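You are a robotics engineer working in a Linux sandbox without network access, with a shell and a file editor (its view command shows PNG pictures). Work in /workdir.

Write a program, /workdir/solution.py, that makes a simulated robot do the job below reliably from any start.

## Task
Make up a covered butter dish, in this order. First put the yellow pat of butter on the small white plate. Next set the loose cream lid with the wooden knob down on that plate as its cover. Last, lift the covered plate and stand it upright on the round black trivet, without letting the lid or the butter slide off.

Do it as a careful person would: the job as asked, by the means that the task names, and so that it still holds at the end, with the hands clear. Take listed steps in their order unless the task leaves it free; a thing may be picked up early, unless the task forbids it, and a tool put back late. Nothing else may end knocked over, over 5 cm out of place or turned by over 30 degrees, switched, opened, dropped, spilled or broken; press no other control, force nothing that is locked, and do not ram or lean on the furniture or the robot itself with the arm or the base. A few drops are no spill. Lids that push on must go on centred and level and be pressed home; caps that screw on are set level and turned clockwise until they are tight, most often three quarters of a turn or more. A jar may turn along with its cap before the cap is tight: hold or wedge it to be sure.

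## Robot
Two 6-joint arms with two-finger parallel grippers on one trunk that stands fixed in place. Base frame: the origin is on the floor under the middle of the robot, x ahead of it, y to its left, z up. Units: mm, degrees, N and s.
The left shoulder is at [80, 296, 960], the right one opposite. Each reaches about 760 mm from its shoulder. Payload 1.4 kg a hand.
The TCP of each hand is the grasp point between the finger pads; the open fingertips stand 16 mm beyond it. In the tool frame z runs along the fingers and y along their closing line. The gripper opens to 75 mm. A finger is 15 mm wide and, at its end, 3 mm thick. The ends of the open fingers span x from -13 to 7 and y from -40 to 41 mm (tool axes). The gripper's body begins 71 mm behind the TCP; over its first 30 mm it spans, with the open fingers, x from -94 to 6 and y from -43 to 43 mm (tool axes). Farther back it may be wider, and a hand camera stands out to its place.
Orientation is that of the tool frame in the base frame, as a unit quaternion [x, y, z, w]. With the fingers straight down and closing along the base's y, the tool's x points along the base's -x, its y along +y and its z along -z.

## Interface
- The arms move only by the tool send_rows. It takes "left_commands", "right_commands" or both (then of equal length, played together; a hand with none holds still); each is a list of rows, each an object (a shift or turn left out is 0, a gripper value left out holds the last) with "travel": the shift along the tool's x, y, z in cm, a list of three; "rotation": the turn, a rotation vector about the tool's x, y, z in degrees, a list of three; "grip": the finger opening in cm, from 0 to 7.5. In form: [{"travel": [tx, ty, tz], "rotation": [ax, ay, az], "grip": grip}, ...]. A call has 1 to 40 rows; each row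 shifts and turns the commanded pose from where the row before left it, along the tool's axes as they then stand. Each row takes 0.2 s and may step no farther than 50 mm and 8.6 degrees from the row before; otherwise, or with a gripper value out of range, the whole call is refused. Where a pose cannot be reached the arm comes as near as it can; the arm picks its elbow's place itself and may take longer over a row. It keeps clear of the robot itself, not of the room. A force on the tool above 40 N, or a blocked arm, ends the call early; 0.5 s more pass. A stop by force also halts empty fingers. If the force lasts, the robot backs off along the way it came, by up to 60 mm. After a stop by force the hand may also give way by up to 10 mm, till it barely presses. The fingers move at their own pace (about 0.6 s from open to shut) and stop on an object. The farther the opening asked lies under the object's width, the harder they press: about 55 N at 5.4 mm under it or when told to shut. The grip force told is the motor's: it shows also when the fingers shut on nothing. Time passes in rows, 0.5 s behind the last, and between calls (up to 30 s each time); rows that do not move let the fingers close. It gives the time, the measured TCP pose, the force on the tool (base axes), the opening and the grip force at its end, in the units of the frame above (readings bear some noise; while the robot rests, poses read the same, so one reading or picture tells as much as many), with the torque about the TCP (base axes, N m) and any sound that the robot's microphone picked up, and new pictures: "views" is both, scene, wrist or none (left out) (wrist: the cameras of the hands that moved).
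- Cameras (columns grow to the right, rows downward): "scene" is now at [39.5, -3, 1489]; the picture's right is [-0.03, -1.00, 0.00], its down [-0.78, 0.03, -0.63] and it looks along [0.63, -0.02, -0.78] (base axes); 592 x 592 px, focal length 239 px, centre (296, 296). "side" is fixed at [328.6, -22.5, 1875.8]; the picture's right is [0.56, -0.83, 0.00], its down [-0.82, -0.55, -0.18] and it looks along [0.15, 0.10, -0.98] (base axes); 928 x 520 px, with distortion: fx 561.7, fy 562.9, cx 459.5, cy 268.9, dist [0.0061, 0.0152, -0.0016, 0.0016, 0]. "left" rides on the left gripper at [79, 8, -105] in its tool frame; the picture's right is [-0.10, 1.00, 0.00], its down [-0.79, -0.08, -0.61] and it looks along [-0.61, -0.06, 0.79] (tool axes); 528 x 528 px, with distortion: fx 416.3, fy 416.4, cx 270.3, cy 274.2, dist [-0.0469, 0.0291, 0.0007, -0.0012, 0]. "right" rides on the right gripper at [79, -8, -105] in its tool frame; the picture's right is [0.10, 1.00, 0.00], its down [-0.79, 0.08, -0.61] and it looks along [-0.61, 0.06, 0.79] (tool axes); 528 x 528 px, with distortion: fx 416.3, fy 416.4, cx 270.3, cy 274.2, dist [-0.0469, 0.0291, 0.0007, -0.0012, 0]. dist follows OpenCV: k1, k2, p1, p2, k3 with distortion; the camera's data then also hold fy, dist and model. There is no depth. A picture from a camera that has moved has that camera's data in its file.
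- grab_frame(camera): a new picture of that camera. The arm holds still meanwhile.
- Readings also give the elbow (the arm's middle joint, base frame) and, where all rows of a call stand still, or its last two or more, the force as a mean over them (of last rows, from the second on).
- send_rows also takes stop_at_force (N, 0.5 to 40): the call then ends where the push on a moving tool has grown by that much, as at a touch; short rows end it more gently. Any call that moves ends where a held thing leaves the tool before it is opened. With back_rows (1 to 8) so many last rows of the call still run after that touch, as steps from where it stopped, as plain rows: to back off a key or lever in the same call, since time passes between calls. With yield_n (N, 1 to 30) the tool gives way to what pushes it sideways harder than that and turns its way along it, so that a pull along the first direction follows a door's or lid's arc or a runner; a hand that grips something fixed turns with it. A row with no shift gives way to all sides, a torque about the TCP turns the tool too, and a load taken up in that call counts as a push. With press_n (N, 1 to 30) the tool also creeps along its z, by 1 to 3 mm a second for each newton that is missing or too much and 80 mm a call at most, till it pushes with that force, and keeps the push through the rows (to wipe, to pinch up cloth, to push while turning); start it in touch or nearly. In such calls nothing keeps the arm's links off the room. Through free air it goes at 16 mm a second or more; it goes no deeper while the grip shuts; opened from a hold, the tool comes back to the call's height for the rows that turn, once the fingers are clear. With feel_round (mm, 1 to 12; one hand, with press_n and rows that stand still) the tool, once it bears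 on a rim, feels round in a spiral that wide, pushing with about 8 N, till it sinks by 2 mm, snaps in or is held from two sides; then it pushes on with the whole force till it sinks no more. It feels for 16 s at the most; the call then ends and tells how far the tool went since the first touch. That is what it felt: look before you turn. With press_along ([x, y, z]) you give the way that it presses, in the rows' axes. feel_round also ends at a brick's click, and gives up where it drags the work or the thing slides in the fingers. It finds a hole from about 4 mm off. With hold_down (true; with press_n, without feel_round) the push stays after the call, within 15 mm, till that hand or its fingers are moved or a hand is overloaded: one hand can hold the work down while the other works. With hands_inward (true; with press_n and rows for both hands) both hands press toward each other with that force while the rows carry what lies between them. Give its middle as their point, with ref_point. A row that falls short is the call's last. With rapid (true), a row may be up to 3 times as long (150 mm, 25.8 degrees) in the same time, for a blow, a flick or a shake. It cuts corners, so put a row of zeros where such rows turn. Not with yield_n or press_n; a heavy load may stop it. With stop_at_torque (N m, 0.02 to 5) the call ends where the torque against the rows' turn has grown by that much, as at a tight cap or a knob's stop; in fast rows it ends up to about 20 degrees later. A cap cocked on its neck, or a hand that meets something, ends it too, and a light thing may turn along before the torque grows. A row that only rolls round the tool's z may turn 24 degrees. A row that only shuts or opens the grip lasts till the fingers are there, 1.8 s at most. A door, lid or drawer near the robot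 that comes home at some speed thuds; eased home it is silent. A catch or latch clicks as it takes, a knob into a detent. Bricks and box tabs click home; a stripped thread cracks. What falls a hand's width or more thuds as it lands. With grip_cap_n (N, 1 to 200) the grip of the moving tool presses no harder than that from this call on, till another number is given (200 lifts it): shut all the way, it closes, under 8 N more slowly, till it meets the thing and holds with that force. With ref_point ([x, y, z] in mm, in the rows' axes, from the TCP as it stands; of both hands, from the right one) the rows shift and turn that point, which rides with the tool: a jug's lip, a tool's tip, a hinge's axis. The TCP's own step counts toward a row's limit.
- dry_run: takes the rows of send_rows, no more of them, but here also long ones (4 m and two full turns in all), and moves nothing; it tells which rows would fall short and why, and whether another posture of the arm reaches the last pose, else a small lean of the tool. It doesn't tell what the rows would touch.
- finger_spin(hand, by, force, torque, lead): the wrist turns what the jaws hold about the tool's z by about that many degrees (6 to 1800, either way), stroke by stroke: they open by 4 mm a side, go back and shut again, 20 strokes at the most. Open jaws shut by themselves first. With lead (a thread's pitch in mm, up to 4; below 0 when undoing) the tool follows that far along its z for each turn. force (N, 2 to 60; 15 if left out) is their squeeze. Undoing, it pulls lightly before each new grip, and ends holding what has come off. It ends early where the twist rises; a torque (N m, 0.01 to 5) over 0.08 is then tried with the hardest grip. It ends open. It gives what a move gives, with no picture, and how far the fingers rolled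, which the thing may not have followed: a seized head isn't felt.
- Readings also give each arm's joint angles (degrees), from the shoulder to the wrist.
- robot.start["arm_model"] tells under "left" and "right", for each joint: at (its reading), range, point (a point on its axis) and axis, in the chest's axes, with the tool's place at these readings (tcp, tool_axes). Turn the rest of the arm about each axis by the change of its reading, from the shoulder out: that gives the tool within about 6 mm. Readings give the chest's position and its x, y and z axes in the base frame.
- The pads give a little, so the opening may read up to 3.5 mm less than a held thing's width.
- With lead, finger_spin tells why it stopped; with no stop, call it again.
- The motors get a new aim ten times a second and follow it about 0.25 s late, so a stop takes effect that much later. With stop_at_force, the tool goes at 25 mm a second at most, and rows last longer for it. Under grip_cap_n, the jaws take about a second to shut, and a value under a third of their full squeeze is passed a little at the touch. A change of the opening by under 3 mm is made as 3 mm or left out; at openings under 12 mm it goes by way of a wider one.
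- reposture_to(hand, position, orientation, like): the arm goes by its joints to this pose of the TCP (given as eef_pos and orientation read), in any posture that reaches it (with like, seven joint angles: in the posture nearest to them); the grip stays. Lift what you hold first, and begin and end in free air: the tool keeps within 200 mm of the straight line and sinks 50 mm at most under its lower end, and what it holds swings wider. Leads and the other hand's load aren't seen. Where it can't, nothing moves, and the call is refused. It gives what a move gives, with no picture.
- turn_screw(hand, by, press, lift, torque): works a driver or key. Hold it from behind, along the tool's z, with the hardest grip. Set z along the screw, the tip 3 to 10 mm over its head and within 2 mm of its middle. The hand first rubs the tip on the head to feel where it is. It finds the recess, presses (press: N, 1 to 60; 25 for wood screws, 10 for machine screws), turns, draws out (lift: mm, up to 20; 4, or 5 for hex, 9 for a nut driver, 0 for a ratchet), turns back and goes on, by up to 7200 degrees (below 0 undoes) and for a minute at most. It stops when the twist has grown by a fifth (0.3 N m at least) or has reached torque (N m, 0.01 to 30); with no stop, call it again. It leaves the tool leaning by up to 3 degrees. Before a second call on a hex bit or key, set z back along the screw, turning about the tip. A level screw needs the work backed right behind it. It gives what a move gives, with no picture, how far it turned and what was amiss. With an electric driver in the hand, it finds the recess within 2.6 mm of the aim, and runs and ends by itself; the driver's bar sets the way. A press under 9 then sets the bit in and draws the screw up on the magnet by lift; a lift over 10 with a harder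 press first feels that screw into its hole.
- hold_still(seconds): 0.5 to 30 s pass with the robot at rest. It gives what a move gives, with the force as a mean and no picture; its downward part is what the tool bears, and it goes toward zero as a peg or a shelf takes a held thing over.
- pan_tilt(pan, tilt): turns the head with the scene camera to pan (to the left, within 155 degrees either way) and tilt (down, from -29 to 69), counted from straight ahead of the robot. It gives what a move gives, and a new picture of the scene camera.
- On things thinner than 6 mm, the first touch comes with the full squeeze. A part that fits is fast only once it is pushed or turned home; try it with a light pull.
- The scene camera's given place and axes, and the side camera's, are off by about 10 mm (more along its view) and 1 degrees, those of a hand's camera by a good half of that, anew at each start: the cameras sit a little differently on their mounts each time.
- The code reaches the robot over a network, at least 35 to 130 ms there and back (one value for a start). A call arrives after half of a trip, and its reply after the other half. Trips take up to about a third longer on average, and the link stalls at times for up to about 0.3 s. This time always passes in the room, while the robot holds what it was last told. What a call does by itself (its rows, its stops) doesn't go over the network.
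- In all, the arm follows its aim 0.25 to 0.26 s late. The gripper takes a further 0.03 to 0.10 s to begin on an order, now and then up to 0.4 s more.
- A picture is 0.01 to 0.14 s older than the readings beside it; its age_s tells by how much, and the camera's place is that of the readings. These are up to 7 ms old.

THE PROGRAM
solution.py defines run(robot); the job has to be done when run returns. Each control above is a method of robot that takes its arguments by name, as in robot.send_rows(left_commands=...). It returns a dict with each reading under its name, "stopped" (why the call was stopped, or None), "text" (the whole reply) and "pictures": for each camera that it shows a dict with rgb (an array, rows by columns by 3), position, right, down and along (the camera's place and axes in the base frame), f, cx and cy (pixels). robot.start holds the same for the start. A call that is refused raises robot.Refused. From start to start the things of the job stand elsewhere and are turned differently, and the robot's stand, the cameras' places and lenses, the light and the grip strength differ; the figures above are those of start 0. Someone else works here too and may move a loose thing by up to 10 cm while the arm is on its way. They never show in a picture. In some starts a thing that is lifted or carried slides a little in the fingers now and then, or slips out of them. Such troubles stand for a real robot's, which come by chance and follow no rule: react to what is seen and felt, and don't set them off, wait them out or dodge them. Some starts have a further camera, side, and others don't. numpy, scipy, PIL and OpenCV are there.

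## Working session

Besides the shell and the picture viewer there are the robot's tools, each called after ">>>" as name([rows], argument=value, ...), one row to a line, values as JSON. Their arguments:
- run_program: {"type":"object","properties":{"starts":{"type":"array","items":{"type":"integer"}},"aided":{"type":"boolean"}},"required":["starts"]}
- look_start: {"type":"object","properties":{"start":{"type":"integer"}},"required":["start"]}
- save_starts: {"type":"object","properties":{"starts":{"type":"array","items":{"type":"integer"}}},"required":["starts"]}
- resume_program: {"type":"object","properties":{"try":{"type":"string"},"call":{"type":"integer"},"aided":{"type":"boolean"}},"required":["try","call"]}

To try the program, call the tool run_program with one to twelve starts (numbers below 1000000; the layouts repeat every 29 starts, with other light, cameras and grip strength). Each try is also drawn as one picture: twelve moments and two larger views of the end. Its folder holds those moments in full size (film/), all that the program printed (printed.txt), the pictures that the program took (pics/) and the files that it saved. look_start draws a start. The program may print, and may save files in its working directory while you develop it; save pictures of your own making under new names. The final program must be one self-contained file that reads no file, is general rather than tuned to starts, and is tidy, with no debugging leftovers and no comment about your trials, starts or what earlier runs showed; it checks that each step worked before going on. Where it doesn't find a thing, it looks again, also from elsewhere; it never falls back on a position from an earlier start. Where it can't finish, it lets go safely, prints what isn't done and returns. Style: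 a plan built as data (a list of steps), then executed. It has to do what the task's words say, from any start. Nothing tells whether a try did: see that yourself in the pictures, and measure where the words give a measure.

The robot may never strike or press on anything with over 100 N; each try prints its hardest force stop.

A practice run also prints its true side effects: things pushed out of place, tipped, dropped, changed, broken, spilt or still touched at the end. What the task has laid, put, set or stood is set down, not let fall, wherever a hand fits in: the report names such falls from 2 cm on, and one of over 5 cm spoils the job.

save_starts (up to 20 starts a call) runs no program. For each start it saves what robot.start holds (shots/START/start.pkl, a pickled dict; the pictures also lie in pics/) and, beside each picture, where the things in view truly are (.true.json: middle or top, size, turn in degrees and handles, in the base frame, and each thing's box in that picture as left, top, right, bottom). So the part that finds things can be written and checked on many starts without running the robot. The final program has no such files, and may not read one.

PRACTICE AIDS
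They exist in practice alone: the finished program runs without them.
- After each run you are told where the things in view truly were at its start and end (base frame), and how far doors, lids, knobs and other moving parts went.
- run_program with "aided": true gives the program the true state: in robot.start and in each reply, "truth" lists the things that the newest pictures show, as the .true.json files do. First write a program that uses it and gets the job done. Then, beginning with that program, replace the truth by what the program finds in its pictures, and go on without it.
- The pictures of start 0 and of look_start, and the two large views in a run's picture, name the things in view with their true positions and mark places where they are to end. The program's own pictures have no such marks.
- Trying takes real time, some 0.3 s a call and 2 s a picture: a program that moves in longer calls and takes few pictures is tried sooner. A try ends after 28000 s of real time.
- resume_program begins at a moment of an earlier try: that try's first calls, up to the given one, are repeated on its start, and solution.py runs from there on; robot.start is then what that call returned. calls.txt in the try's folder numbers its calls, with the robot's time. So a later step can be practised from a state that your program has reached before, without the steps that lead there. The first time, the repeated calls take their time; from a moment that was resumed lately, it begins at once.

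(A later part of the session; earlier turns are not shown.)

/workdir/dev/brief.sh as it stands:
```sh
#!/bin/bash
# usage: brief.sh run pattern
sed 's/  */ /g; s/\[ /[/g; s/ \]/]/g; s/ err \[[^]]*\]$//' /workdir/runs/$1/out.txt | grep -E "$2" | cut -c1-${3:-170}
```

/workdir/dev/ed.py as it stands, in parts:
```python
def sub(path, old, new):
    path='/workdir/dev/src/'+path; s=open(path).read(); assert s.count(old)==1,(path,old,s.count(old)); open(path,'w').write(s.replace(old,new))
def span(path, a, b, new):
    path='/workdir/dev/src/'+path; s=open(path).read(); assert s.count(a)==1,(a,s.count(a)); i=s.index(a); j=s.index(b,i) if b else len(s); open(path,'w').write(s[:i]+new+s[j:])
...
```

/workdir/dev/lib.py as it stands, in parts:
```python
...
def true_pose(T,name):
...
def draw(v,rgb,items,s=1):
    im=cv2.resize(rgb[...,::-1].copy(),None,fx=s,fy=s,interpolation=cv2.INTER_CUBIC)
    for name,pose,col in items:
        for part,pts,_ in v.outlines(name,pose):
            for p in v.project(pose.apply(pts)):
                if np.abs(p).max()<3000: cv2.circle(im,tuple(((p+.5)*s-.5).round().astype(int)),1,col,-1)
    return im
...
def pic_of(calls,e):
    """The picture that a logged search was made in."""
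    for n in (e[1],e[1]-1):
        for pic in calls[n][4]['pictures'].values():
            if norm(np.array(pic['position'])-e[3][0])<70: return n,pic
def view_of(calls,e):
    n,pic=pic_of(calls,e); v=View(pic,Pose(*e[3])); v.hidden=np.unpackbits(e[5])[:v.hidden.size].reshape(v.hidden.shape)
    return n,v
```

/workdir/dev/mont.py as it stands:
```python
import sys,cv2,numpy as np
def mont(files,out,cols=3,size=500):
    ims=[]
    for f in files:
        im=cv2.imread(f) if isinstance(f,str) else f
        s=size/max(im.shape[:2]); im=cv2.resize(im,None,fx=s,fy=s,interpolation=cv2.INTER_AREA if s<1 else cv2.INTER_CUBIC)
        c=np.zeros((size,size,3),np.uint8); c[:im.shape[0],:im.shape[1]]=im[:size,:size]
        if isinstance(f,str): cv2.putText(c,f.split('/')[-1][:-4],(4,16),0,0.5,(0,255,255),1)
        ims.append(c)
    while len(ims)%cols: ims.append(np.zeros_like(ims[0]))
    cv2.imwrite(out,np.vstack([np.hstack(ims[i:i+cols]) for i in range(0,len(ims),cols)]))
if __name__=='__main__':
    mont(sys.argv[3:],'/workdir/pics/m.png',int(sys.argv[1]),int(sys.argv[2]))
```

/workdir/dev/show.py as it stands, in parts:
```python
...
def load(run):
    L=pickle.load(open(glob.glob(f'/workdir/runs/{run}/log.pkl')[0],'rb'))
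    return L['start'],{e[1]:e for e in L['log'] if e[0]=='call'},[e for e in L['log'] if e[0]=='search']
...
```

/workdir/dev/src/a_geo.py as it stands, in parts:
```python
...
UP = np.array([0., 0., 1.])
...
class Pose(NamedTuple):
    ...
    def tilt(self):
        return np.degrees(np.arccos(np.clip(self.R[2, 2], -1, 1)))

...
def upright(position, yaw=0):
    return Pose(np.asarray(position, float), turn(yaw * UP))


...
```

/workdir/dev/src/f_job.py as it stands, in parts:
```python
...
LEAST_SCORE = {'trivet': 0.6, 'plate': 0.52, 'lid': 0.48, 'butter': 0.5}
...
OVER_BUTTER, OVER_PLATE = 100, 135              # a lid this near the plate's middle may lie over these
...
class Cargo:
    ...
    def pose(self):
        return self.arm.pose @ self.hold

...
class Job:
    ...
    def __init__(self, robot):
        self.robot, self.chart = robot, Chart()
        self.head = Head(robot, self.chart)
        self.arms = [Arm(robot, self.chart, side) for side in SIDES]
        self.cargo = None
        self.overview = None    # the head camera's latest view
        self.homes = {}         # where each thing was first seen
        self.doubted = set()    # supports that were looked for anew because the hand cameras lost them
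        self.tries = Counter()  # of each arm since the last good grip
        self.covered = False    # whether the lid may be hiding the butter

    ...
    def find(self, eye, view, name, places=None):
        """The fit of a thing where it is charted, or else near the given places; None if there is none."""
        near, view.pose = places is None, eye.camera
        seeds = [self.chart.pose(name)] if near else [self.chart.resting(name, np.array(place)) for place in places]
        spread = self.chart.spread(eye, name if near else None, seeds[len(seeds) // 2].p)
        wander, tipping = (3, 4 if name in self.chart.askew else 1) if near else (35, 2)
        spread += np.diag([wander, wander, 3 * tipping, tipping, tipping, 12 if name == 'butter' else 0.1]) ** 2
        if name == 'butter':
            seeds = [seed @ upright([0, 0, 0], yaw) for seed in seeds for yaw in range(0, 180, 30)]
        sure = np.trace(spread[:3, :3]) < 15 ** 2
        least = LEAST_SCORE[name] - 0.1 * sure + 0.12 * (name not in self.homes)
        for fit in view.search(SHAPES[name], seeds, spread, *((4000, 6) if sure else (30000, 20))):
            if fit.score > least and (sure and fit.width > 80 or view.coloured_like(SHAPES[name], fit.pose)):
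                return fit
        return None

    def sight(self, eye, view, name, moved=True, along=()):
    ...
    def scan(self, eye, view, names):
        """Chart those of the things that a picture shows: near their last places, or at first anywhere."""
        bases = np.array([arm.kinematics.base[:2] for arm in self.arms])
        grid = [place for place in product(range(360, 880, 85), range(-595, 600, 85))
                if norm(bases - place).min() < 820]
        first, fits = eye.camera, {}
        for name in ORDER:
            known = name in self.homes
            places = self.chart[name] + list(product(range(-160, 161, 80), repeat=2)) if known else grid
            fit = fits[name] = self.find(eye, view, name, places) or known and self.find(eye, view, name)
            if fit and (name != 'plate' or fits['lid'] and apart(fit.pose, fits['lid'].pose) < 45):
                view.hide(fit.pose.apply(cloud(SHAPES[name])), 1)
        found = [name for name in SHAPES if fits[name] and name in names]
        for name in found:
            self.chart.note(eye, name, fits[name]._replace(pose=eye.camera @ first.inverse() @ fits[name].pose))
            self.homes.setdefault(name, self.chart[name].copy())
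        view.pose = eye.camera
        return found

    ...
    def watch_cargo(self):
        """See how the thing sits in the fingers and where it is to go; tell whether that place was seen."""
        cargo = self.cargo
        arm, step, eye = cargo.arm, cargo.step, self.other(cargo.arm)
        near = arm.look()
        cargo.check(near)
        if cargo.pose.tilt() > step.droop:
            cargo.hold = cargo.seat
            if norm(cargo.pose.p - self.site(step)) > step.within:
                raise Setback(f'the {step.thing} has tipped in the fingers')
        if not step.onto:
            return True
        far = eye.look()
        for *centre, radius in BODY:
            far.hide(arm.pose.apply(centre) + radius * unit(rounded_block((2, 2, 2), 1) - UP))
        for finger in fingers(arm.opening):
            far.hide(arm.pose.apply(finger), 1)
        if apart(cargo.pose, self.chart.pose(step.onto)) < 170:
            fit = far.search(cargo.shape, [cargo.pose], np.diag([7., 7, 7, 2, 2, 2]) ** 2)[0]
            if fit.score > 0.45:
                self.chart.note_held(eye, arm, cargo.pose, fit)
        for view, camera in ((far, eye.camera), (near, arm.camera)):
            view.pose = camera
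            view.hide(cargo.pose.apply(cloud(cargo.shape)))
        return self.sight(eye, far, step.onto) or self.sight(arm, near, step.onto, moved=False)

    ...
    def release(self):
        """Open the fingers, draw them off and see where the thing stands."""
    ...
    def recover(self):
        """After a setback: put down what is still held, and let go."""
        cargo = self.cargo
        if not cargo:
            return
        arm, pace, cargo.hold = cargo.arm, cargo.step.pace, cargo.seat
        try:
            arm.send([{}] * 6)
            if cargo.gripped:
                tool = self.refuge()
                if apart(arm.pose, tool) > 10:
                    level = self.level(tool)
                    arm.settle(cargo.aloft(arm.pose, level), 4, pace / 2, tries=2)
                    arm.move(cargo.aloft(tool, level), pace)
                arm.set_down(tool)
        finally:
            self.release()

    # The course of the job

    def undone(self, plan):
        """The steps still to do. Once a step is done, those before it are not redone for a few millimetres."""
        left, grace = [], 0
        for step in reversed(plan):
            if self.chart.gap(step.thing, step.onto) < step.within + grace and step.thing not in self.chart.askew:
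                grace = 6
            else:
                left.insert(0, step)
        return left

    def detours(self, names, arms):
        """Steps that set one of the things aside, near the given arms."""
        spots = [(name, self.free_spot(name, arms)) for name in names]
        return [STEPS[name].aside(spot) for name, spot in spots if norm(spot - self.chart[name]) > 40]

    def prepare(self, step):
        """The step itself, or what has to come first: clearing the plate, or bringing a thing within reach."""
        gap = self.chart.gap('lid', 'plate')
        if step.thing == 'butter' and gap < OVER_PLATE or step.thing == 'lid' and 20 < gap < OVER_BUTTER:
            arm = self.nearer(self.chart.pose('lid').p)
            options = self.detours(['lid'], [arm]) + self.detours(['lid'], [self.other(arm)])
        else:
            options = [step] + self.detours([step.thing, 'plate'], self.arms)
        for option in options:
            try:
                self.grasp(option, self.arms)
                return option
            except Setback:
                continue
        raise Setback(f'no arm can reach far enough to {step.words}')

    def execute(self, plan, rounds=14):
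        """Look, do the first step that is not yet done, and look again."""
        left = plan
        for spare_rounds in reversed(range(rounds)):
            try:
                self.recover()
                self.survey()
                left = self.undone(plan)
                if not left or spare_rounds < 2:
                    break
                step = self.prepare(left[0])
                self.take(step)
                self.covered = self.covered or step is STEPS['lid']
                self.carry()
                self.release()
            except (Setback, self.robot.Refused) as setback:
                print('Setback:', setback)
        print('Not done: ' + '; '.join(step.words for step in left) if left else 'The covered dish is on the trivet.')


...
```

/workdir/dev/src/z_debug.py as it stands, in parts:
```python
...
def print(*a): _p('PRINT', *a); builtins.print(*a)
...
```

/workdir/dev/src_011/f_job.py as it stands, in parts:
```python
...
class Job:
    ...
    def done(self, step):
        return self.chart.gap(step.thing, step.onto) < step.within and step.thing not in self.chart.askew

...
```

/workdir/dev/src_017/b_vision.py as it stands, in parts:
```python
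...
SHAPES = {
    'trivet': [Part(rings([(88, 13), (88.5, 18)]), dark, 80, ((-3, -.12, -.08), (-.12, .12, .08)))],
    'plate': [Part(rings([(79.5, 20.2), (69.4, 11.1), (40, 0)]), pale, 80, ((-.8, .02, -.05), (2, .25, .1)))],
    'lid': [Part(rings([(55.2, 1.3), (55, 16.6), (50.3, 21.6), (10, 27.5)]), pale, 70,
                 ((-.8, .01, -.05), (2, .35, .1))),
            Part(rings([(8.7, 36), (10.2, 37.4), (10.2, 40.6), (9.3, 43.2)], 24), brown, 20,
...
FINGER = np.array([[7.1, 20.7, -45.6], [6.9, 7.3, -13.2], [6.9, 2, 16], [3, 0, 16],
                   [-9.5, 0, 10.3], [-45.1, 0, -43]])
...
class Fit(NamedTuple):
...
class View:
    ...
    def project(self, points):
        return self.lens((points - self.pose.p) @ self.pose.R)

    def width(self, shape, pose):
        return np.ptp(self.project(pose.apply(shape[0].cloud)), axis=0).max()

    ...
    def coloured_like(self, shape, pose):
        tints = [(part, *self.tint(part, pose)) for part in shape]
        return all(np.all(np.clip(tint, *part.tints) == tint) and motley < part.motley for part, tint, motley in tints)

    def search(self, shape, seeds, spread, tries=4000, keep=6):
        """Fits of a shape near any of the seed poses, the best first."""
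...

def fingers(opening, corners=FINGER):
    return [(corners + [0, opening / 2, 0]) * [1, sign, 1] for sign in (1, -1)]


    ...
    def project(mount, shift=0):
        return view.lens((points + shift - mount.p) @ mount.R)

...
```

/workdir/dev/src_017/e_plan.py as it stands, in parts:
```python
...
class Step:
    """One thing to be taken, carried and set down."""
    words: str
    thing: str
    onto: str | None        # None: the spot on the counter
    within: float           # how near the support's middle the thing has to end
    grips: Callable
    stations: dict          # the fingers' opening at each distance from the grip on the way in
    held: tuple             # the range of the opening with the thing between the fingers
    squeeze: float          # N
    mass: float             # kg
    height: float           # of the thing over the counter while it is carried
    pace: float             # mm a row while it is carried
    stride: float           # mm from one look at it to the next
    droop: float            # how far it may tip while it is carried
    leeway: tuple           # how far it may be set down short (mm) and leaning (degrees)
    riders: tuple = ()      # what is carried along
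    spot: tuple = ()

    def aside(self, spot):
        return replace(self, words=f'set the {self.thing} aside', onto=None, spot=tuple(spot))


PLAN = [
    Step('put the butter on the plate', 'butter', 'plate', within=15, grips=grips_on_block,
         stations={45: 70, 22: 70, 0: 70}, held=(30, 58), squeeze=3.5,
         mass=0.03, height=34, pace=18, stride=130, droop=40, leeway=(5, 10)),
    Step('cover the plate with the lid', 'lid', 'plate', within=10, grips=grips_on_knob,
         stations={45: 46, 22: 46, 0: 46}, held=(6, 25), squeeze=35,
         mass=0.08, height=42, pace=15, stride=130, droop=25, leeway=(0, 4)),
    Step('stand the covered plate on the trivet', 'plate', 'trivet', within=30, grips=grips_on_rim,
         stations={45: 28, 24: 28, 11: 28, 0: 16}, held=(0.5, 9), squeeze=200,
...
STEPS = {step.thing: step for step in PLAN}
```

View /workdir/pics/m.png

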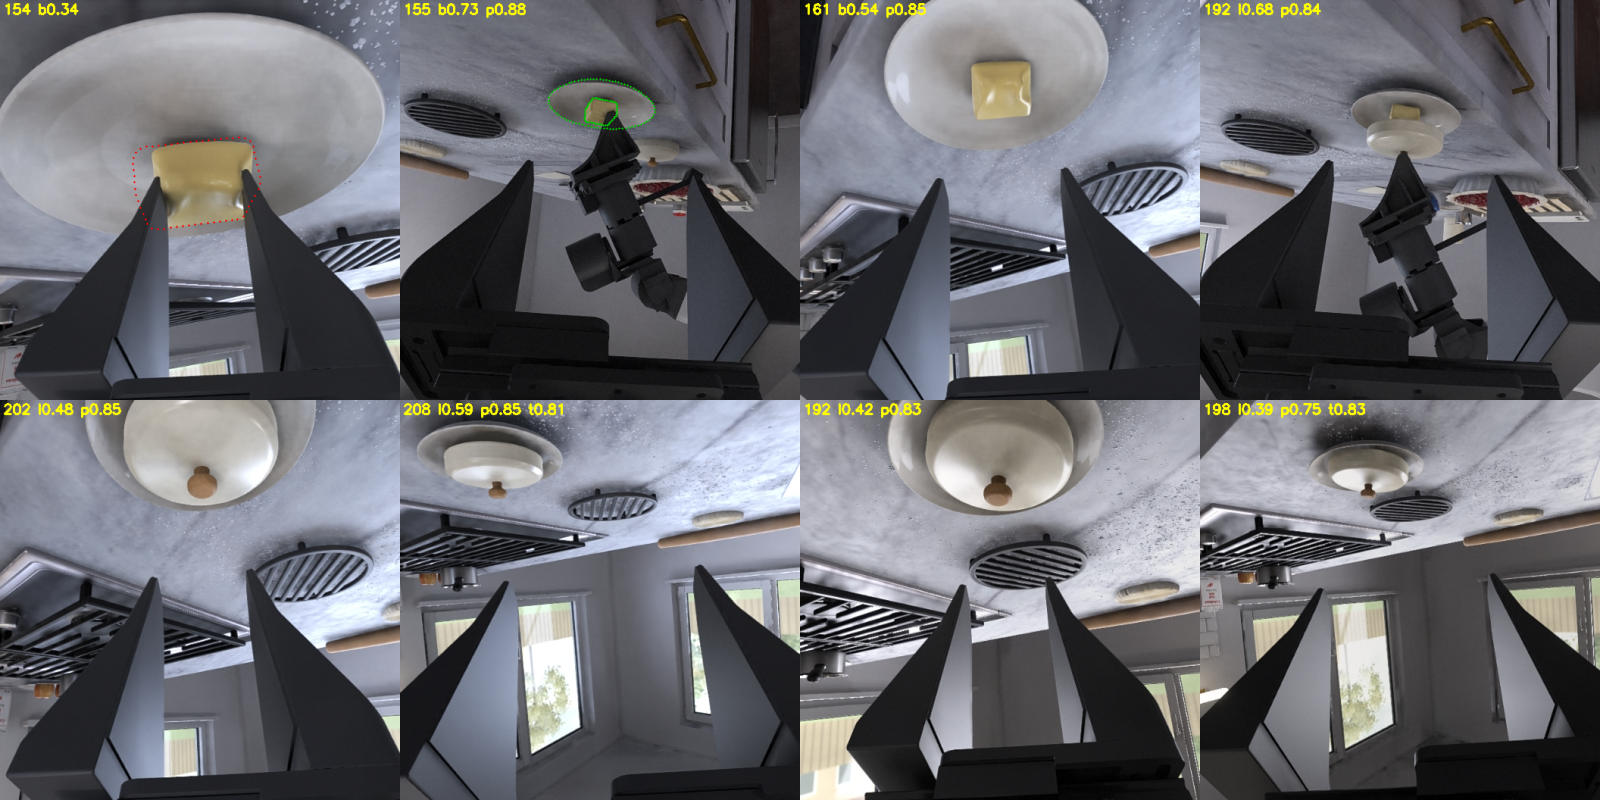

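```bash
cd /workdir/dev; ./brief.sh 020_start6 '.' 190 | awk '$1>=140 && $1<=161' | grep -v ' fit '; python - <<'E'
from show import *
st,calls,searches=load('020_start6')
for n in range(143,160):
    r=calls[n][4]; print(n,calls[n][2],list(calls[n][3]),r.get('time_s'),r.get('left_opening'),r.get('left_gripper_force'),r.get('left_ft_force'),r.get('right_opening'),r.get('right_gripper_force'))
E
for r in $(cd /workdir/runs; ls -d 014_* 015_* 016_* 017_* 020_*); do echo $r $(./brief.sh $r 'grip ' 140 | grep -A1 '(0, 3.5)' | grep -v '^--' | awk '/\(0, 3.5/{printf "[%s %s ", $5,$6; next}{printf "-> %s] ", $3}'); done
```

```text
140 note butter 0.41 [456.3 -19.2 918.9] inn [-0.2 3.1 0.2] 0.5 -true [5.3 0.8 -2.1]
141 move l [453 -12 944] by [6 0 -11] err [2.2 -0.1 -1.6] 0.7 F [-5.6 -0.6 -0.5] w 70.1 m40
142 move l [455 -15 938] by [1 -2 -5] err [1.2 -0.1 -0.2] 0.3 F [-1.7 -0.2 1.6] w 70.1 m40
143 note butter 0.40 [455.2 -17. 919.1] inn [-1.3 3.3 -0.6] 0.5 -true [4.2 3. -1.9]
144 move l [453 -13 939] by [-4 1 0] err [-0.1 -1.2 -4.5] 1.1 F [5.2 0.1 2.7] w 70.1 m43
145 move l [453 -13 939] by [0 1 4] err [-0.8 0.5 -1.5] 0.2 F [6.9 0.4 0.6] w 70.1 m43
146 grip (0, 3.5) 42.6 2.6 t 328.4
146 == carry []
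147 move l [453 -12 965] by [0 0 28] err [0.8 0. 2.7] 0.3 F [1.6 0.6 0.6] w 39.0 m36
149 held 0.70 inn [4.7 -1. 4.6] shift [1.7 -0.3 1.8]
149 note plate 0.88 [443. 27.7 913.5] inn [-0.4 -0.1 -0.4] 0.5 -true [3. -0.3 3.5]
149 hold [5.3 -0.6 18.6] up [-27.7 3.1 -50.1] at [457. -17.3 951.2] tilt 3.1 (None) -true [2. 1.7 1.2] True
150 move l [439 30 966] by [-38 26 -4] err [0.3 -0.2 0.2] 0.3 F [3.8 -1.1 1.1] w 39.0 m52
152 held 0.55 inn [1.7 -0.1 0.3] shift [0.5 -0.4 0.7]
152 note plate 0.87 [442.5 27.7 913.8] inn [-0.3 0.6 -0.7] 0.5 -true [2.5 -0.3 3.8]
152 hold [5. -1.3 19.2] up [-28.1 3.4 -49.8] at [443.5 26. 947.7] tilt 0.8 (None) -true [1.5 -1. 4.7] True
153 move l [439 31 950] by [-2 1 -17] err [0.1 0. 1.1] 0.5 F [8.9 1.1 2.5] w 33.3 m57
155 held 0.73 inn [1. -0.7 -4.4] shift [-0.4 -0.4 -1.]
155 note plate 0.88 [442.4 28.2 914.1] inn [0.2 0.8 0.1] 0.4 -true [2.4 0.2 4.1]
155 hold [5. -1.3 19.2] up [-28.1 3.4 -49.8] at [442.3 27.3 930.7] tilt 0.3 (None) -true [0.3 -2.7 7.7] True
156 move l [439 32 945] by [0 1 -5] err [0.1 0.1 -0.3] 0.4 F [5.3 0.2 1.4] w 31.7 m58
157 move l [439 32 938] by [0 0 -7] err [2.9 0.2 4.2] 1.1 F [2.4 -1. 4.5] w 31.7 m59
157 == release []
158 grip (47.7,) 47.7 0.1 t 340.9
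159 move l [427 40 973] by [-18 1 30] err [-0.6 0.4 -4.8] 0.7 F [0.5 -0.2 -1.1] w 47.7 m59
160 move l [395 63 1052] by [-38 0 84] err [-0.5 -0.4 -1.] 0.2 F [-0.4 0.8 -2.5] w 47.7 m50
161 note butter 0.54 [451.7 21.5 920.5] inn [8.1 -6.6 0.5] 0.4 -true [7.7 -6.5 3.5]
161 note plate 0.85 [449.6 18.5 914.2] inn [8.6 -10.3 -4.4] 0.3 -true [9.6 -9.5 4.2]
161 == survey []
143 grab_frame ['camera'] None None None None None None
144 send_rows ['left_commands'] 323.5 70.1 0.1 [4.1, -3.2, 2.7] 74.9 0.0
145 send_rows ['left_commands'] 324.6 70.1 0.1 [5.6, -4.0, 0.6] 74.9 0.0
146 send_rows ['left_commands', 'grip_cap_n'] 328.4 42.6 2.6 [-0.6, 0.8, -0.1] 74.9 0.1
147 send_rows ['left_commands'] 330.2 39.0 2.4 [1.6, -0.5, 0.6] 74.9 0.1
148 grab_frame ['camera'] None None None None None None
149 grab_frame ['camera'] None None None None None None
150 send_rows ['left_commands'] 333.8 39.0 1.9 [2.5, -3.1, 1.1] 74.9 0.2
151 grab_frame ['camera'] None None None None None None
152 grab_frame ['camera'] None None None None None None
153 send_rows ['left_commands'] 336.0 33.3 2.8 [7.9, -4.3, 2.5] 74.9 0.1
154 grab_frame ['camera'] None None None None None None
155 grab_frame ['camera'] None None None None None None
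156 send_rows ['left_commands'] 337.7 31.7 2.4 [4.4, -2.9, 1.4] 74.9 0.1
157 send_rows ['left_commands'] 339.2 31.7 2.9 [1.4, -2.2, 4.5] 74.9 0.1
158 send_rows ['left_commands'] 340.9 47.7 0.1 [0.2, -1.0, 0.6] 74.9 0.1
159 send_rows ['left_commands'] 342.9 47.7 0.1 [0.3, -0.4, -1.1] 74.9 0.1
014_start10 [39.5 2.9 -> (46.6,)]
014_start15 [65.3 4.7 -> (70,)] [37.0 4.0 -> (53.0,)]
014_start16 [43.5 2.4 -> (59.5,)]
014_start18 [43.7 1.9 -> (59.7,)]
014_start19 [42.7 4.4 -> (58.7,)]
014_start2 [36.8 4.0 -> (52.7,)]
014_start5 [36.9 4.1 -> (52.9,)]
014_start8 [42.7 4.4 -> (58.7,)]
015_start15 [37.0 3.8 -> (52.8,)]
015_start2 [36.9 4.0 -> (52.8,)]
015_start5 [37.8 4.0 -> (53.8,)]
015_start8 [42.7 4.6 -> (58.7,)]
016_start30 [42.8 3.5 -> (58.7,)]
016_start32 [36.9 4.3 -> (52.9,)]
016_start33 [43.5 2.4 -> (59.5,)]
016_start34 [36.8 3.6 -> (16.0,)] [36.2 3.9 -> (52.2,)]
016_start35 [37.7 3.6 -> (53.7,)]
016_start36 [44.1 2.9 -> (59.9,)]
016_start39 [36.3 5.4 -> (52.1,)]
016_start43 [36.3 3.5 -> (52.3,)]
016_start46 [37.7 3.6 -> (53.7,)]
016_start48 [42.6 4.1 -> (58.6,)]
017_start29 [36.9 4.9 -> (52.9,)]
017_start31 [37.0 4.4 -> (52.8,)]
017_start37 [42.9 4.1 -> (58.7,)]
017_start38 [36.9 4.7 -> (50.8,)]
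017_start40 [36.9 4.3 -> (52.9,)]
017_start41 [42.7 3.8 -> (58.6,)]
017_start42 [37.8 3.8 -> (53.8,)]
017_start44 [36.9 4.3 -> (52.8,)]
017_start45 [43.0 3.6 -> (59.0,)]
017_start47 [42.5 3.5 -> (58.5,)]
020_start1 [42.8 4.3 -> (58.8,)]
020_start11 [37.2 4.4 -> (53.0,)]
020_start12 [42.8 3.9 -> (66.6,)] [43.3 2.3 -> (55.7,)]
020_start13 [38.2 2.8 -> (54.2,)]
020_start26 [37.8 4.0 -> (53.6,)]
020_start3 [37.0 4.5 -> (53.0,)]
020_start6 [37.1 4.6 -> (60.8,)] [42.6 2.6 -> (47.7,)]
020_start8 [42.7 4.6 -> (58.7,)]
```

```bash
cd /workdir/dev; rm -rf src_020; cp -r src src_020; cat ed.py; cat > p5.py <<'E'
from ed import *
sub(J, '''        spread = self.chart.spread(eye, name if near else None, seeds[len(seeds) // 2].p)
        wander, tipping = (3, 4 if name in self.chart.askew else 1) if near else (35, 2)
        spread += np.diag([wander, wander, 3 * tipping, tipping, tipping, 12 if name == 'butter' else 0.1]) ** 2
        if name == 'butter':
            seeds = [seed @ upright([0, 0, 0], yaw) for seed in seeds for yaw in range(0, 180, 30)]
        sure = np.trace(spread[:3, :3]) < 15 ** 2
        least = LEAST_SCORE[name] - 0.1 * sure + 0.12 * (name not in self.homes)
        for fit in view.search(SHAPES[name], seeds, spread, *((4000, 6) if sure else (30000, 20))):
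            if fit.score > least and (sure and fit.width > 80 or view.coloured_like(SHAPES[name], fit.pose)):
                return fit
        return None
''', '''        spread = self.chart.spread(eye, name if near else None, seeds[len(seeds) // 2].p)
        wander, tipping = (3, 4 if name in self.chart.askew else 1) if near else (35, 2)
        spread += np.diag([wander, wander, 3 * tipping, tipping, tipping, 0]) ** 2
        sure = np.trace(spread[:3, :3]) < 15 ** 2
        least = LEAST_SCORE[name] - 0.1 * sure + 0.12 * (name not in self.homes)
        fits = seek(view, name, seeds, spread, quick=sure)
        found = next((fit for fit in fits if fit.score > least
                      and (sure and fit.width > 80 or view.coloured_like(SHAPES[name], fit.pose))), None)
        return name in self.homes and seek_leaning(view, name, found or fits[0]) or found
''')
sub(V, '''def fingers(opening, corners=FINGER):''', '''def seek(view, name, seeds, spread, quick=False):
    """Fits of a thing near the seed poses, however it is turned about its own axis."""
    yaws, spin = (range(0, 180, 30), 12) if name == 'butter' else ([0], 0.1)
    seeds = [seed @ upright([0, 0, 0], yaw) for seed in seeds for yaw in yaws]
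    spread = spread + np.diag([0, 0, 0, 0, 0, spin ** 2])
    return view.search(SHAPES[name], seeds, spread, *((4000, 6) if quick else (30000, 20)))


def seek_leaning(view, name, fit):
    """A clearly better fit with the thing leaning, as it may after a fall; None if there is none."""
    if name == 'trivet' or fit.score > 0.7 or fit.width < 30:
        return None
    best = seek(view, name, [fit.pose], np.diag([13., 13, 10, 11, 11, 0]) ** 2)[0]
    better = best.merit > max(fit.score + 0.15, 0.62) and best.pose.tilt() > 8
    return best if better and view.coloured_like(SHAPES[name], best.pose) else None


def fingers(opening, corners=FINGER):''')
sub(J, '''            fit = fits[name] = self.find(eye, view, name, places) or known and self.find(eye, view, name)
''', '''            searches = [None, places] if name in self.chart.askew else [places, None] if known else [places]
            fit = fits[name] = next(filter(None, (self.find(eye, view, name, where) for where in searches)), None)
''')
sub(J, '''        if cargo.pose.tilt() > step.droop:
''', '''        if cargo.pose.tilt() > (cargo.taken @ cargo.seat).tilt() + step.droop:
''')
sub(P, '''    within: float           # how near the support's middle the thing has to end
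''', '''    within: float           # how near the support's middle the thing has to end
    slant: float            # how far it may lean there
''')
sub(P, "within=15, ", "within=15, slant=25, ")
sub(P, "within=10, ", "within=10, slant=6, ")
sub(P, "within=30, ", "within=30, slant=6, ")
span(J, '    def undone(self, plan):', '    def detours(', '''    def undone(self, plan):
        """The steps still to do. None is redone for a trifle once it was done twice, or a later one is done."""
        left, later = [], False
        for step in reversed(plan):
            grace = 6 * (later or self.done[step.words] > 1)
            if (self.chart.gap(step.thing, step.onto) < step.within + grace
                    and self.chart.pose(step.thing).tilt() < step.slant + grace):
                later = True
            else:
                left.insert(0, step)
        return left

''')
sub(J, '''        """The step itself, or what has to come first: clearing the plate, or bringing a thing within reach."""
        gap = self.chart.gap('lid', 'plate')
        if step.thing == 'butter' and gap < OVER_PLATE or step.thing == 'lid' and 20 < gap < OVER_BUTTER:
''', '''        """The step, or what has to come first: levelling or clearing the plate, or bringing a thing within reach."""
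        gap = self.chart.gap('lid', 'plate')
        if self.chart.pose('plate').tilt() > STEPS['plate'].slant:
            options = self.detours(['plate'], self.arms)
        elif step.thing == 'butter' and gap < OVER_PLATE or step.thing == 'lid' and gap < OVER_BUTTER:
''')
sub(J, '''        self.covered = False ''', '''        self.done = Counter()   # how often each step was carried out
        self.covered = False ''')
sub(J, '''                self.release()
            except (Setback''', '''                self.release()
                self.done[step.words] += 1
            except (Setback''')
sub(J, 'rounds=14', 'rounds=18')
E
python p5.py; grep -n "def undone" -A40 src/f_job.py | head -60; awk 'length>120' src/[a-y]_*.py
cat > k3.py <<'E'
from show import *
for run in sys.argv[1:]:
    st,calls,searches=load(run)
    for e in searches:
        seeds=[Pose(*s) for s in e[6]]
        if e[1]<6 or len(e[8])!=len(SHAPES[e[2]]) or seeds[0].tilt()>1e-3: continue
        n,v=view_of(calls,e); name=e[2]; pose,sc=e[4][0]; pose=Pose(*pose)
        f=seek_leaning(v,name,Fit(pose,sc,sc,None,v.width(SHAPES[name],pose)))
        if f:
            T={x['name']:x for x in calls[n][4].get('truth',[])}
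            tp=true_pose(T,name); tt=T.get({'plate':'side plate'}.get(name,name),{}).get('tilt')
            print(run,n,name,len(seeds),calls[n][2][:4],f'up {sc:.2f} m {f.merit:.2f} tilt {f.pose.tilt():.0f} ({tt}) w {f.width:.0f}',None if tp is None else (f.pose.p-tp.p).round(),flush=True)
E
A=$(cd /workdir/runs; ls -d 020_* 017_*); B=$(cd /workdir/runs; ls -d 015_* 016_* 014_*)
python k3.py $A > k3a.txt 2>&1 & python k3.py $B > k3b.txt 2>&1; wait; cat k3a.txt k3b.txt
```

```text
def sub(path, old, new):
    path='/workdir/dev/src/'+path; s=open(path).read(); assert s.count(old)==1,(path,old,s.count(old)); open(path,'w').write(s.replace(old,new))
def span(path, a, b, new):
    path='/workdir/dev/src/'+path; s=open(path).read(); assert s.count(a)==1,(a,s.count(a)); i=s.index(a); j=s.index(b,i) if b else len(s); open(path,'w').write(s[:i]+new+s[j:])
G,V,C,A,P,J,D='a_geo.py b_vision.py c_chart.py d_arm.py e_plan.py f_job.py z_debug.py'.split()
434:    def undone(self, plan):
435-        """The steps still to do. None is redone for a trifle once it was done twice, or a later one is done."""
436-        left, later = [], False
437-        for step in reversed(plan):
438-            grace = 6 * (later or self.done[step.words] > 1)
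439-            if (self.chart.gap(step.thing, step.onto) < step.within + grace
440-                    and self.chart.pose(step.thing).tilt() < step.slant + grace):
441-                later = True
442-            else:
443-                left.insert(0, step)
444-        return left
445-
446-    def detours(self, names, arms):
447-        """Steps that set one of the things aside, near the given arms."""
448-        spots = [(name, self.free_spot(name, arms)) for name in names]
449-        return [STEPS[name].aside(spot) for name, spot in spots if norm(spot - self.chart[name]) > 40]
450-
451-    def prepare(self, step):
452-        """The step, or what has to come first: levelling or clearing the plate, or bringing a thing within reach."""
453-        gap = self.chart.gap('lid', 'plate')
454-        if self.chart.pose('plate').tilt() > STEPS['plate'].slant:
455-            options = self.detours(['plate'], self.arms)
456-        elif step.thing == 'butter' and gap < OVER_PLATE or step.thing == 'lid' and gap < OVER_BUTTER:
457-            arm = self.nearer(self.chart.pose('lid').p)
458-            options = self.detours(['lid'], [arm]) + self.detours(['lid'], [self.other(arm)])
459-        else:
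460-            options = [step] + self.detours([step.thing, 'plate'], self.arms)
461-        for option in options:
462-            try:
463-                self.grasp(option, self.arms)
464-                return option
465-            except Setback:
466-                continue
467-        raise Setback(f'no arm can reach far enough to {step.words}')
468-
469-    def execute(self, plan, rounds=18):
470-        """Look, do the first step that is not yet done, and look again."""
471-        left = plan
472-        for spare_rounds in reversed(range(rounds)):
473-            try:
474-                self.recover()
020_start1 104 lid 1 grab up 0.34 m 0.81 tilt 14 (14) w 199 [-0. -6. -1.]
020_start1 107 lid 25 pan_ up 0.51 m 0.85 tilt 14 (14) w 42 [ 5. -5. -8.]
020_start1 110 lid 1 grab up 0.21 m 0.80 tilt 14 (14) w 202 [-2. -6. -1.]
020_start1 110 lid 9 grab up 0.55 m 0.82 tilt 14 (14) w 202 [-2. -6. -1.]
020_start1 129 lid 1 grab up 0.20 m 0.74 tilt 11 (11) w 203 [-1. -5. -1.]
020_start1 131 lid 25 pan_ up 0.62 m 0.85 tilt 11 (11) w 43 [ 5. -4. -7.]
020_start1 134 lid 1 grab up 0.29 m 0.80 tilt 11 (11) w 83 [-0.  1. -1.]
020_start1 137 lid 1 grab up 0.20 m 0.81 tilt 11 (11) w 205 [-3. -3. -3.]
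020_start11 126 lid 1 grab up 0.21 m 0.81 tilt 19 (20) w 176 [ 7. 14.  3.]
020_start11 126 plate 1 grab up 0.54 m 0.81 tilt 19 (19) w 246 [ 4. 15.  2.]
020_start11 129 lid 25 pan_ up 0.59 m 0.83 tilt 20 (20) w 35 [16.  9. -9.]
020_start11 132 lid 1 grab up 0.25 m 0.81 tilt 20 (20) w 199 [10. 14.  4.]
020_start11 132 lid 9 grab up 0.27 m 0.81 tilt 20 (20) w 199 [10. 14.  4.]
020_start11 134 lid 25 pan_ up 0.57 m 0.86 tilt 19 (20) w 35 [12. 11. -3.]
020_start11 137 lid 1 grab up 0.28 m 0.80 tilt 20 (20) w 202 [10. 14.  4.]
020_start11 137 lid 9 grab up 0.27 m 0.80 tilt 20 (20) w 202 [10. 14.  4.]
020_start11 139 lid 25 pan_ up 0.57 m 0.86 tilt 19 (20) w 35 [12. 11. -3.]
020_start11 142 lid 1 grab up 0.22 m 0.81 tilt 20 (20) w 205 [ 8. 13.  6.]
020_start11 142 lid 9 grab up 0.32 m 0.82 tilt 20 (20) w 205 [ 8. 13.  6.]
020_start11 144 lid 25 pan_ up 0.56 m 0.85 tilt 19 (20) w 35 [12. 11. -2.]
020_start11 147 lid 1 grab up 0.25 m 0.80 tilt 20 (20) w 202 [10. 14.  4.]
020_start11 147 lid 9 grab up 0.25 m 0.80 tilt 20 (20) w 202 [10. 14.  4.]
020_start11 149 lid 25 pan_ up 0.57 m 0.85 tilt 19 (20) w 35 [12. 11. -3.]
020_start11 152 lid 1 grab up 0.20 m 0.81 tilt 20 (20) w 207 [ 9. 13.  6.]
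020_start11 152 lid 9 grab up 0.32 m 0.81 tilt 20 (20) w 207 [ 8. 13.  6.]
020_start11 154 lid 25 pan_ up 0.58 m 0.86 tilt 19 (20) w 35 [11. 11. -2.]
020_start11 157 lid 1 grab up 0.28 m 0.80 tilt 20 (20) w 202 [10. 13.  4.]
020_start11 157 lid 9 grab up 0.28 m 0.80 tilt 20 (20) w 202 [10. 13.  4.]
020_start11 159 lid 25 pan_ up 0.57 m 0.85 tilt 19 (20) w 35 [11. 11. -2.]
020_start11 162 lid 1 grab up 0.22 m 0.80 tilt 19 (20) w 205 [ 8. 13.  6.]
020_start11 162 lid 9 grab up 0.33 m 0.81 tilt 19 (20) w 205 [ 8. 13.  6.]
020_start11 164 lid 25 pan_ up 0.58 m 0.86 tilt 19 (20) w 35 [11. 11. -2.]
020_start11 167 lid 1 grab up 0.25 m 0.80 tilt 20 (20) w 203 [10. 14.  4.]
020_start11 167 lid 9 grab up 0.24 m 0.80 tilt 20 (20) w 203 [10. 14.  4.]
020_start11 169 lid 25 pan_ up 0.57 m 0.85 tilt 19 (20) w 35 [11. 11. -1.]
020_start11 172 lid 1 grab up 0.18 m 0.80 tilt 20 (20) w 206 [ 8. 13.  6.]
020_start11 172 lid 9 grab up 0.32 m 0.82 tilt 20 (20) w 206 [ 8. 13.  6.]
020_start11 174 lid 25 pan_ up 0.57 m 0.85 tilt 18 (20) w 35 [11. 11. -1.]
020_start26 76 lid 1 grab up 0.18 m 0.78 tilt 11 (11) w 191 [-2. -1. -1.]
020_start26 79 lid 25 pan_ up 0.66 m 0.86 tilt 10 (11) w 32 [  9.   2. -13.]
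020_start26 82 lid 1 grab up 0.31 m 0.80 tilt 11 (11) w 82 [-3.  1. -3.]
020_start26 85 lid 1 grab up 0.24 m 0.79 tilt 11 (11) w 207 [-4. -1. -1.]
020_start3 69 lid 1 grab up 0.28 m 0.75 tilt 16 (17) w 218 [-8. -1. -0.]
020_start3 72 lid 25 pan_ up 0.43 m 0.74 tilt 15 (17) w 42 [-6.  1. -4.]
020_start3 72 lid 1 pan_ up 0.40 m 0.76 tilt 16 (17) w 42 [-9. -0. -1.]
020_start3 75 lid 1 grab up 0.28 m 0.78 tilt 17 (17) w 189 [-10.  -2.  -1.]
020_start6 34 butter 6 grab up 0.37 m 0.69 tilt 19 (None) w 86 [ 3. -4.  1.]
020_start6 43 butter 6 grab up 0.42 m 0.69 tilt 19 (None) w 88 [ 2. -6. -1.]
020_start6 46 butter 6 grab up 0.25 m 0.63 tilt 19 (None) w 131 [ 3. -8.  1.]
020_start6 73 butter 6 grab up 0.30 m 0.69 tilt 18 (None) w 86 [ 9. -1.  6.]
020_start6 73 butter 54 grab up 0.41 m 0.68 tilt 18 (None) w 86 [ 9. -1.  6.]
020_start6 103 butter 6 grab up 0.39 m 0.71 tilt 19 (None) w 84 [8. 0. 8.]
020_start6 103 butter 54 grab up 0.42 m 0.71 tilt 19 (None) w 84 [8. 0. 8.]
020_start6 125 butter 6 grab up 0.35 m 0.70 tilt 19 (None) w 86 [ 9.  1. 10.]
020_start6 125 butter 54 grab up 0.38 m 0.69 tilt 19 (None) w 86 [ 9.  1. 10.]
020_start8 77 lid 1 grab up 0.29 m 0.77 tilt 9 (8) w 191 [-5. -7. -4.]
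020_start8 83 lid 1 grab up 0.23 m 0.71 tilt 9 (8) w 185 [-6. -6. -1.]
014_start15 26 butter 6 grab up 0.51 m 0.73 tilt 15 (None) w 115 [17.  2. -7.]
014_start5 39 butter 6 grab up 0.55 m 0.70 tilt 24 (None) w 77 [ 12.  -8. -17.]
015_start5 41 butter 6 grab up 0.52 m 0.71 tilt 25 (None) w 77 [  6.  -3. -15.]
```

```bash
cd /workdir/dev; cat > k4.py <<'E'
from show import *
ims=[]
for run,nn in (('014_start5',39),('015_start5',41),('014_start15',26),('020_start11',129)):
    st,calls,searches=load(run)
    for e in searches:
        if e[1]!=nn or e[2]!=('plate' if nn==129 else 'butter'): continue
        n,v=view_of(calls,e); name=e[2]; pose,sc=e[4][0]; pose=Pose(*pose)
        f=seek(v,name,[pose],np.diag([13.,13,10,11,11,0])**2)[0]
        print(run,sc,f.score,f.merit,f.pose.p-pose.p,f.pose.tilt())
        pic=pic_of(calls,e)[1]
        im=draw(v,pic['rgb'],[(SHAPES[name],pose,(0,0,255)),(SHAPES[name],f.pose,(0,200,0))],4)
        c=(v.project(pose.p+10*UP)*4).astype(int); im=cv2.copyMakeBorder(im,300,300,300,300,0); ims.append(im[c[1]+50:c[1]+550,c[0]+50:c[0]+550])
mont(ims,'/workdir/pics/m.png',4,400)
E
python k4.py
```

```text
014_start5 0.5509924514543308 0.7631423147082145 0.7030413605256047 [ 11.49  -6.96 -15.75] 24.099378076106174
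015_start5 0.5178790687875685 0.7573132147118592 0.7097087366786584 [  6.63  -4.32 -13.07] 24.617225388621208
014_start15 0.5080452001396913 0.737098153225581 0.7253345986720512 [-1.28 -0.19 -3.84] 14.603135839891515
020_start11 0.655424294530316 0.8432384240605592 0.7970549878823554 [-24.33   4.17   7.63] 21.502838820079326
```

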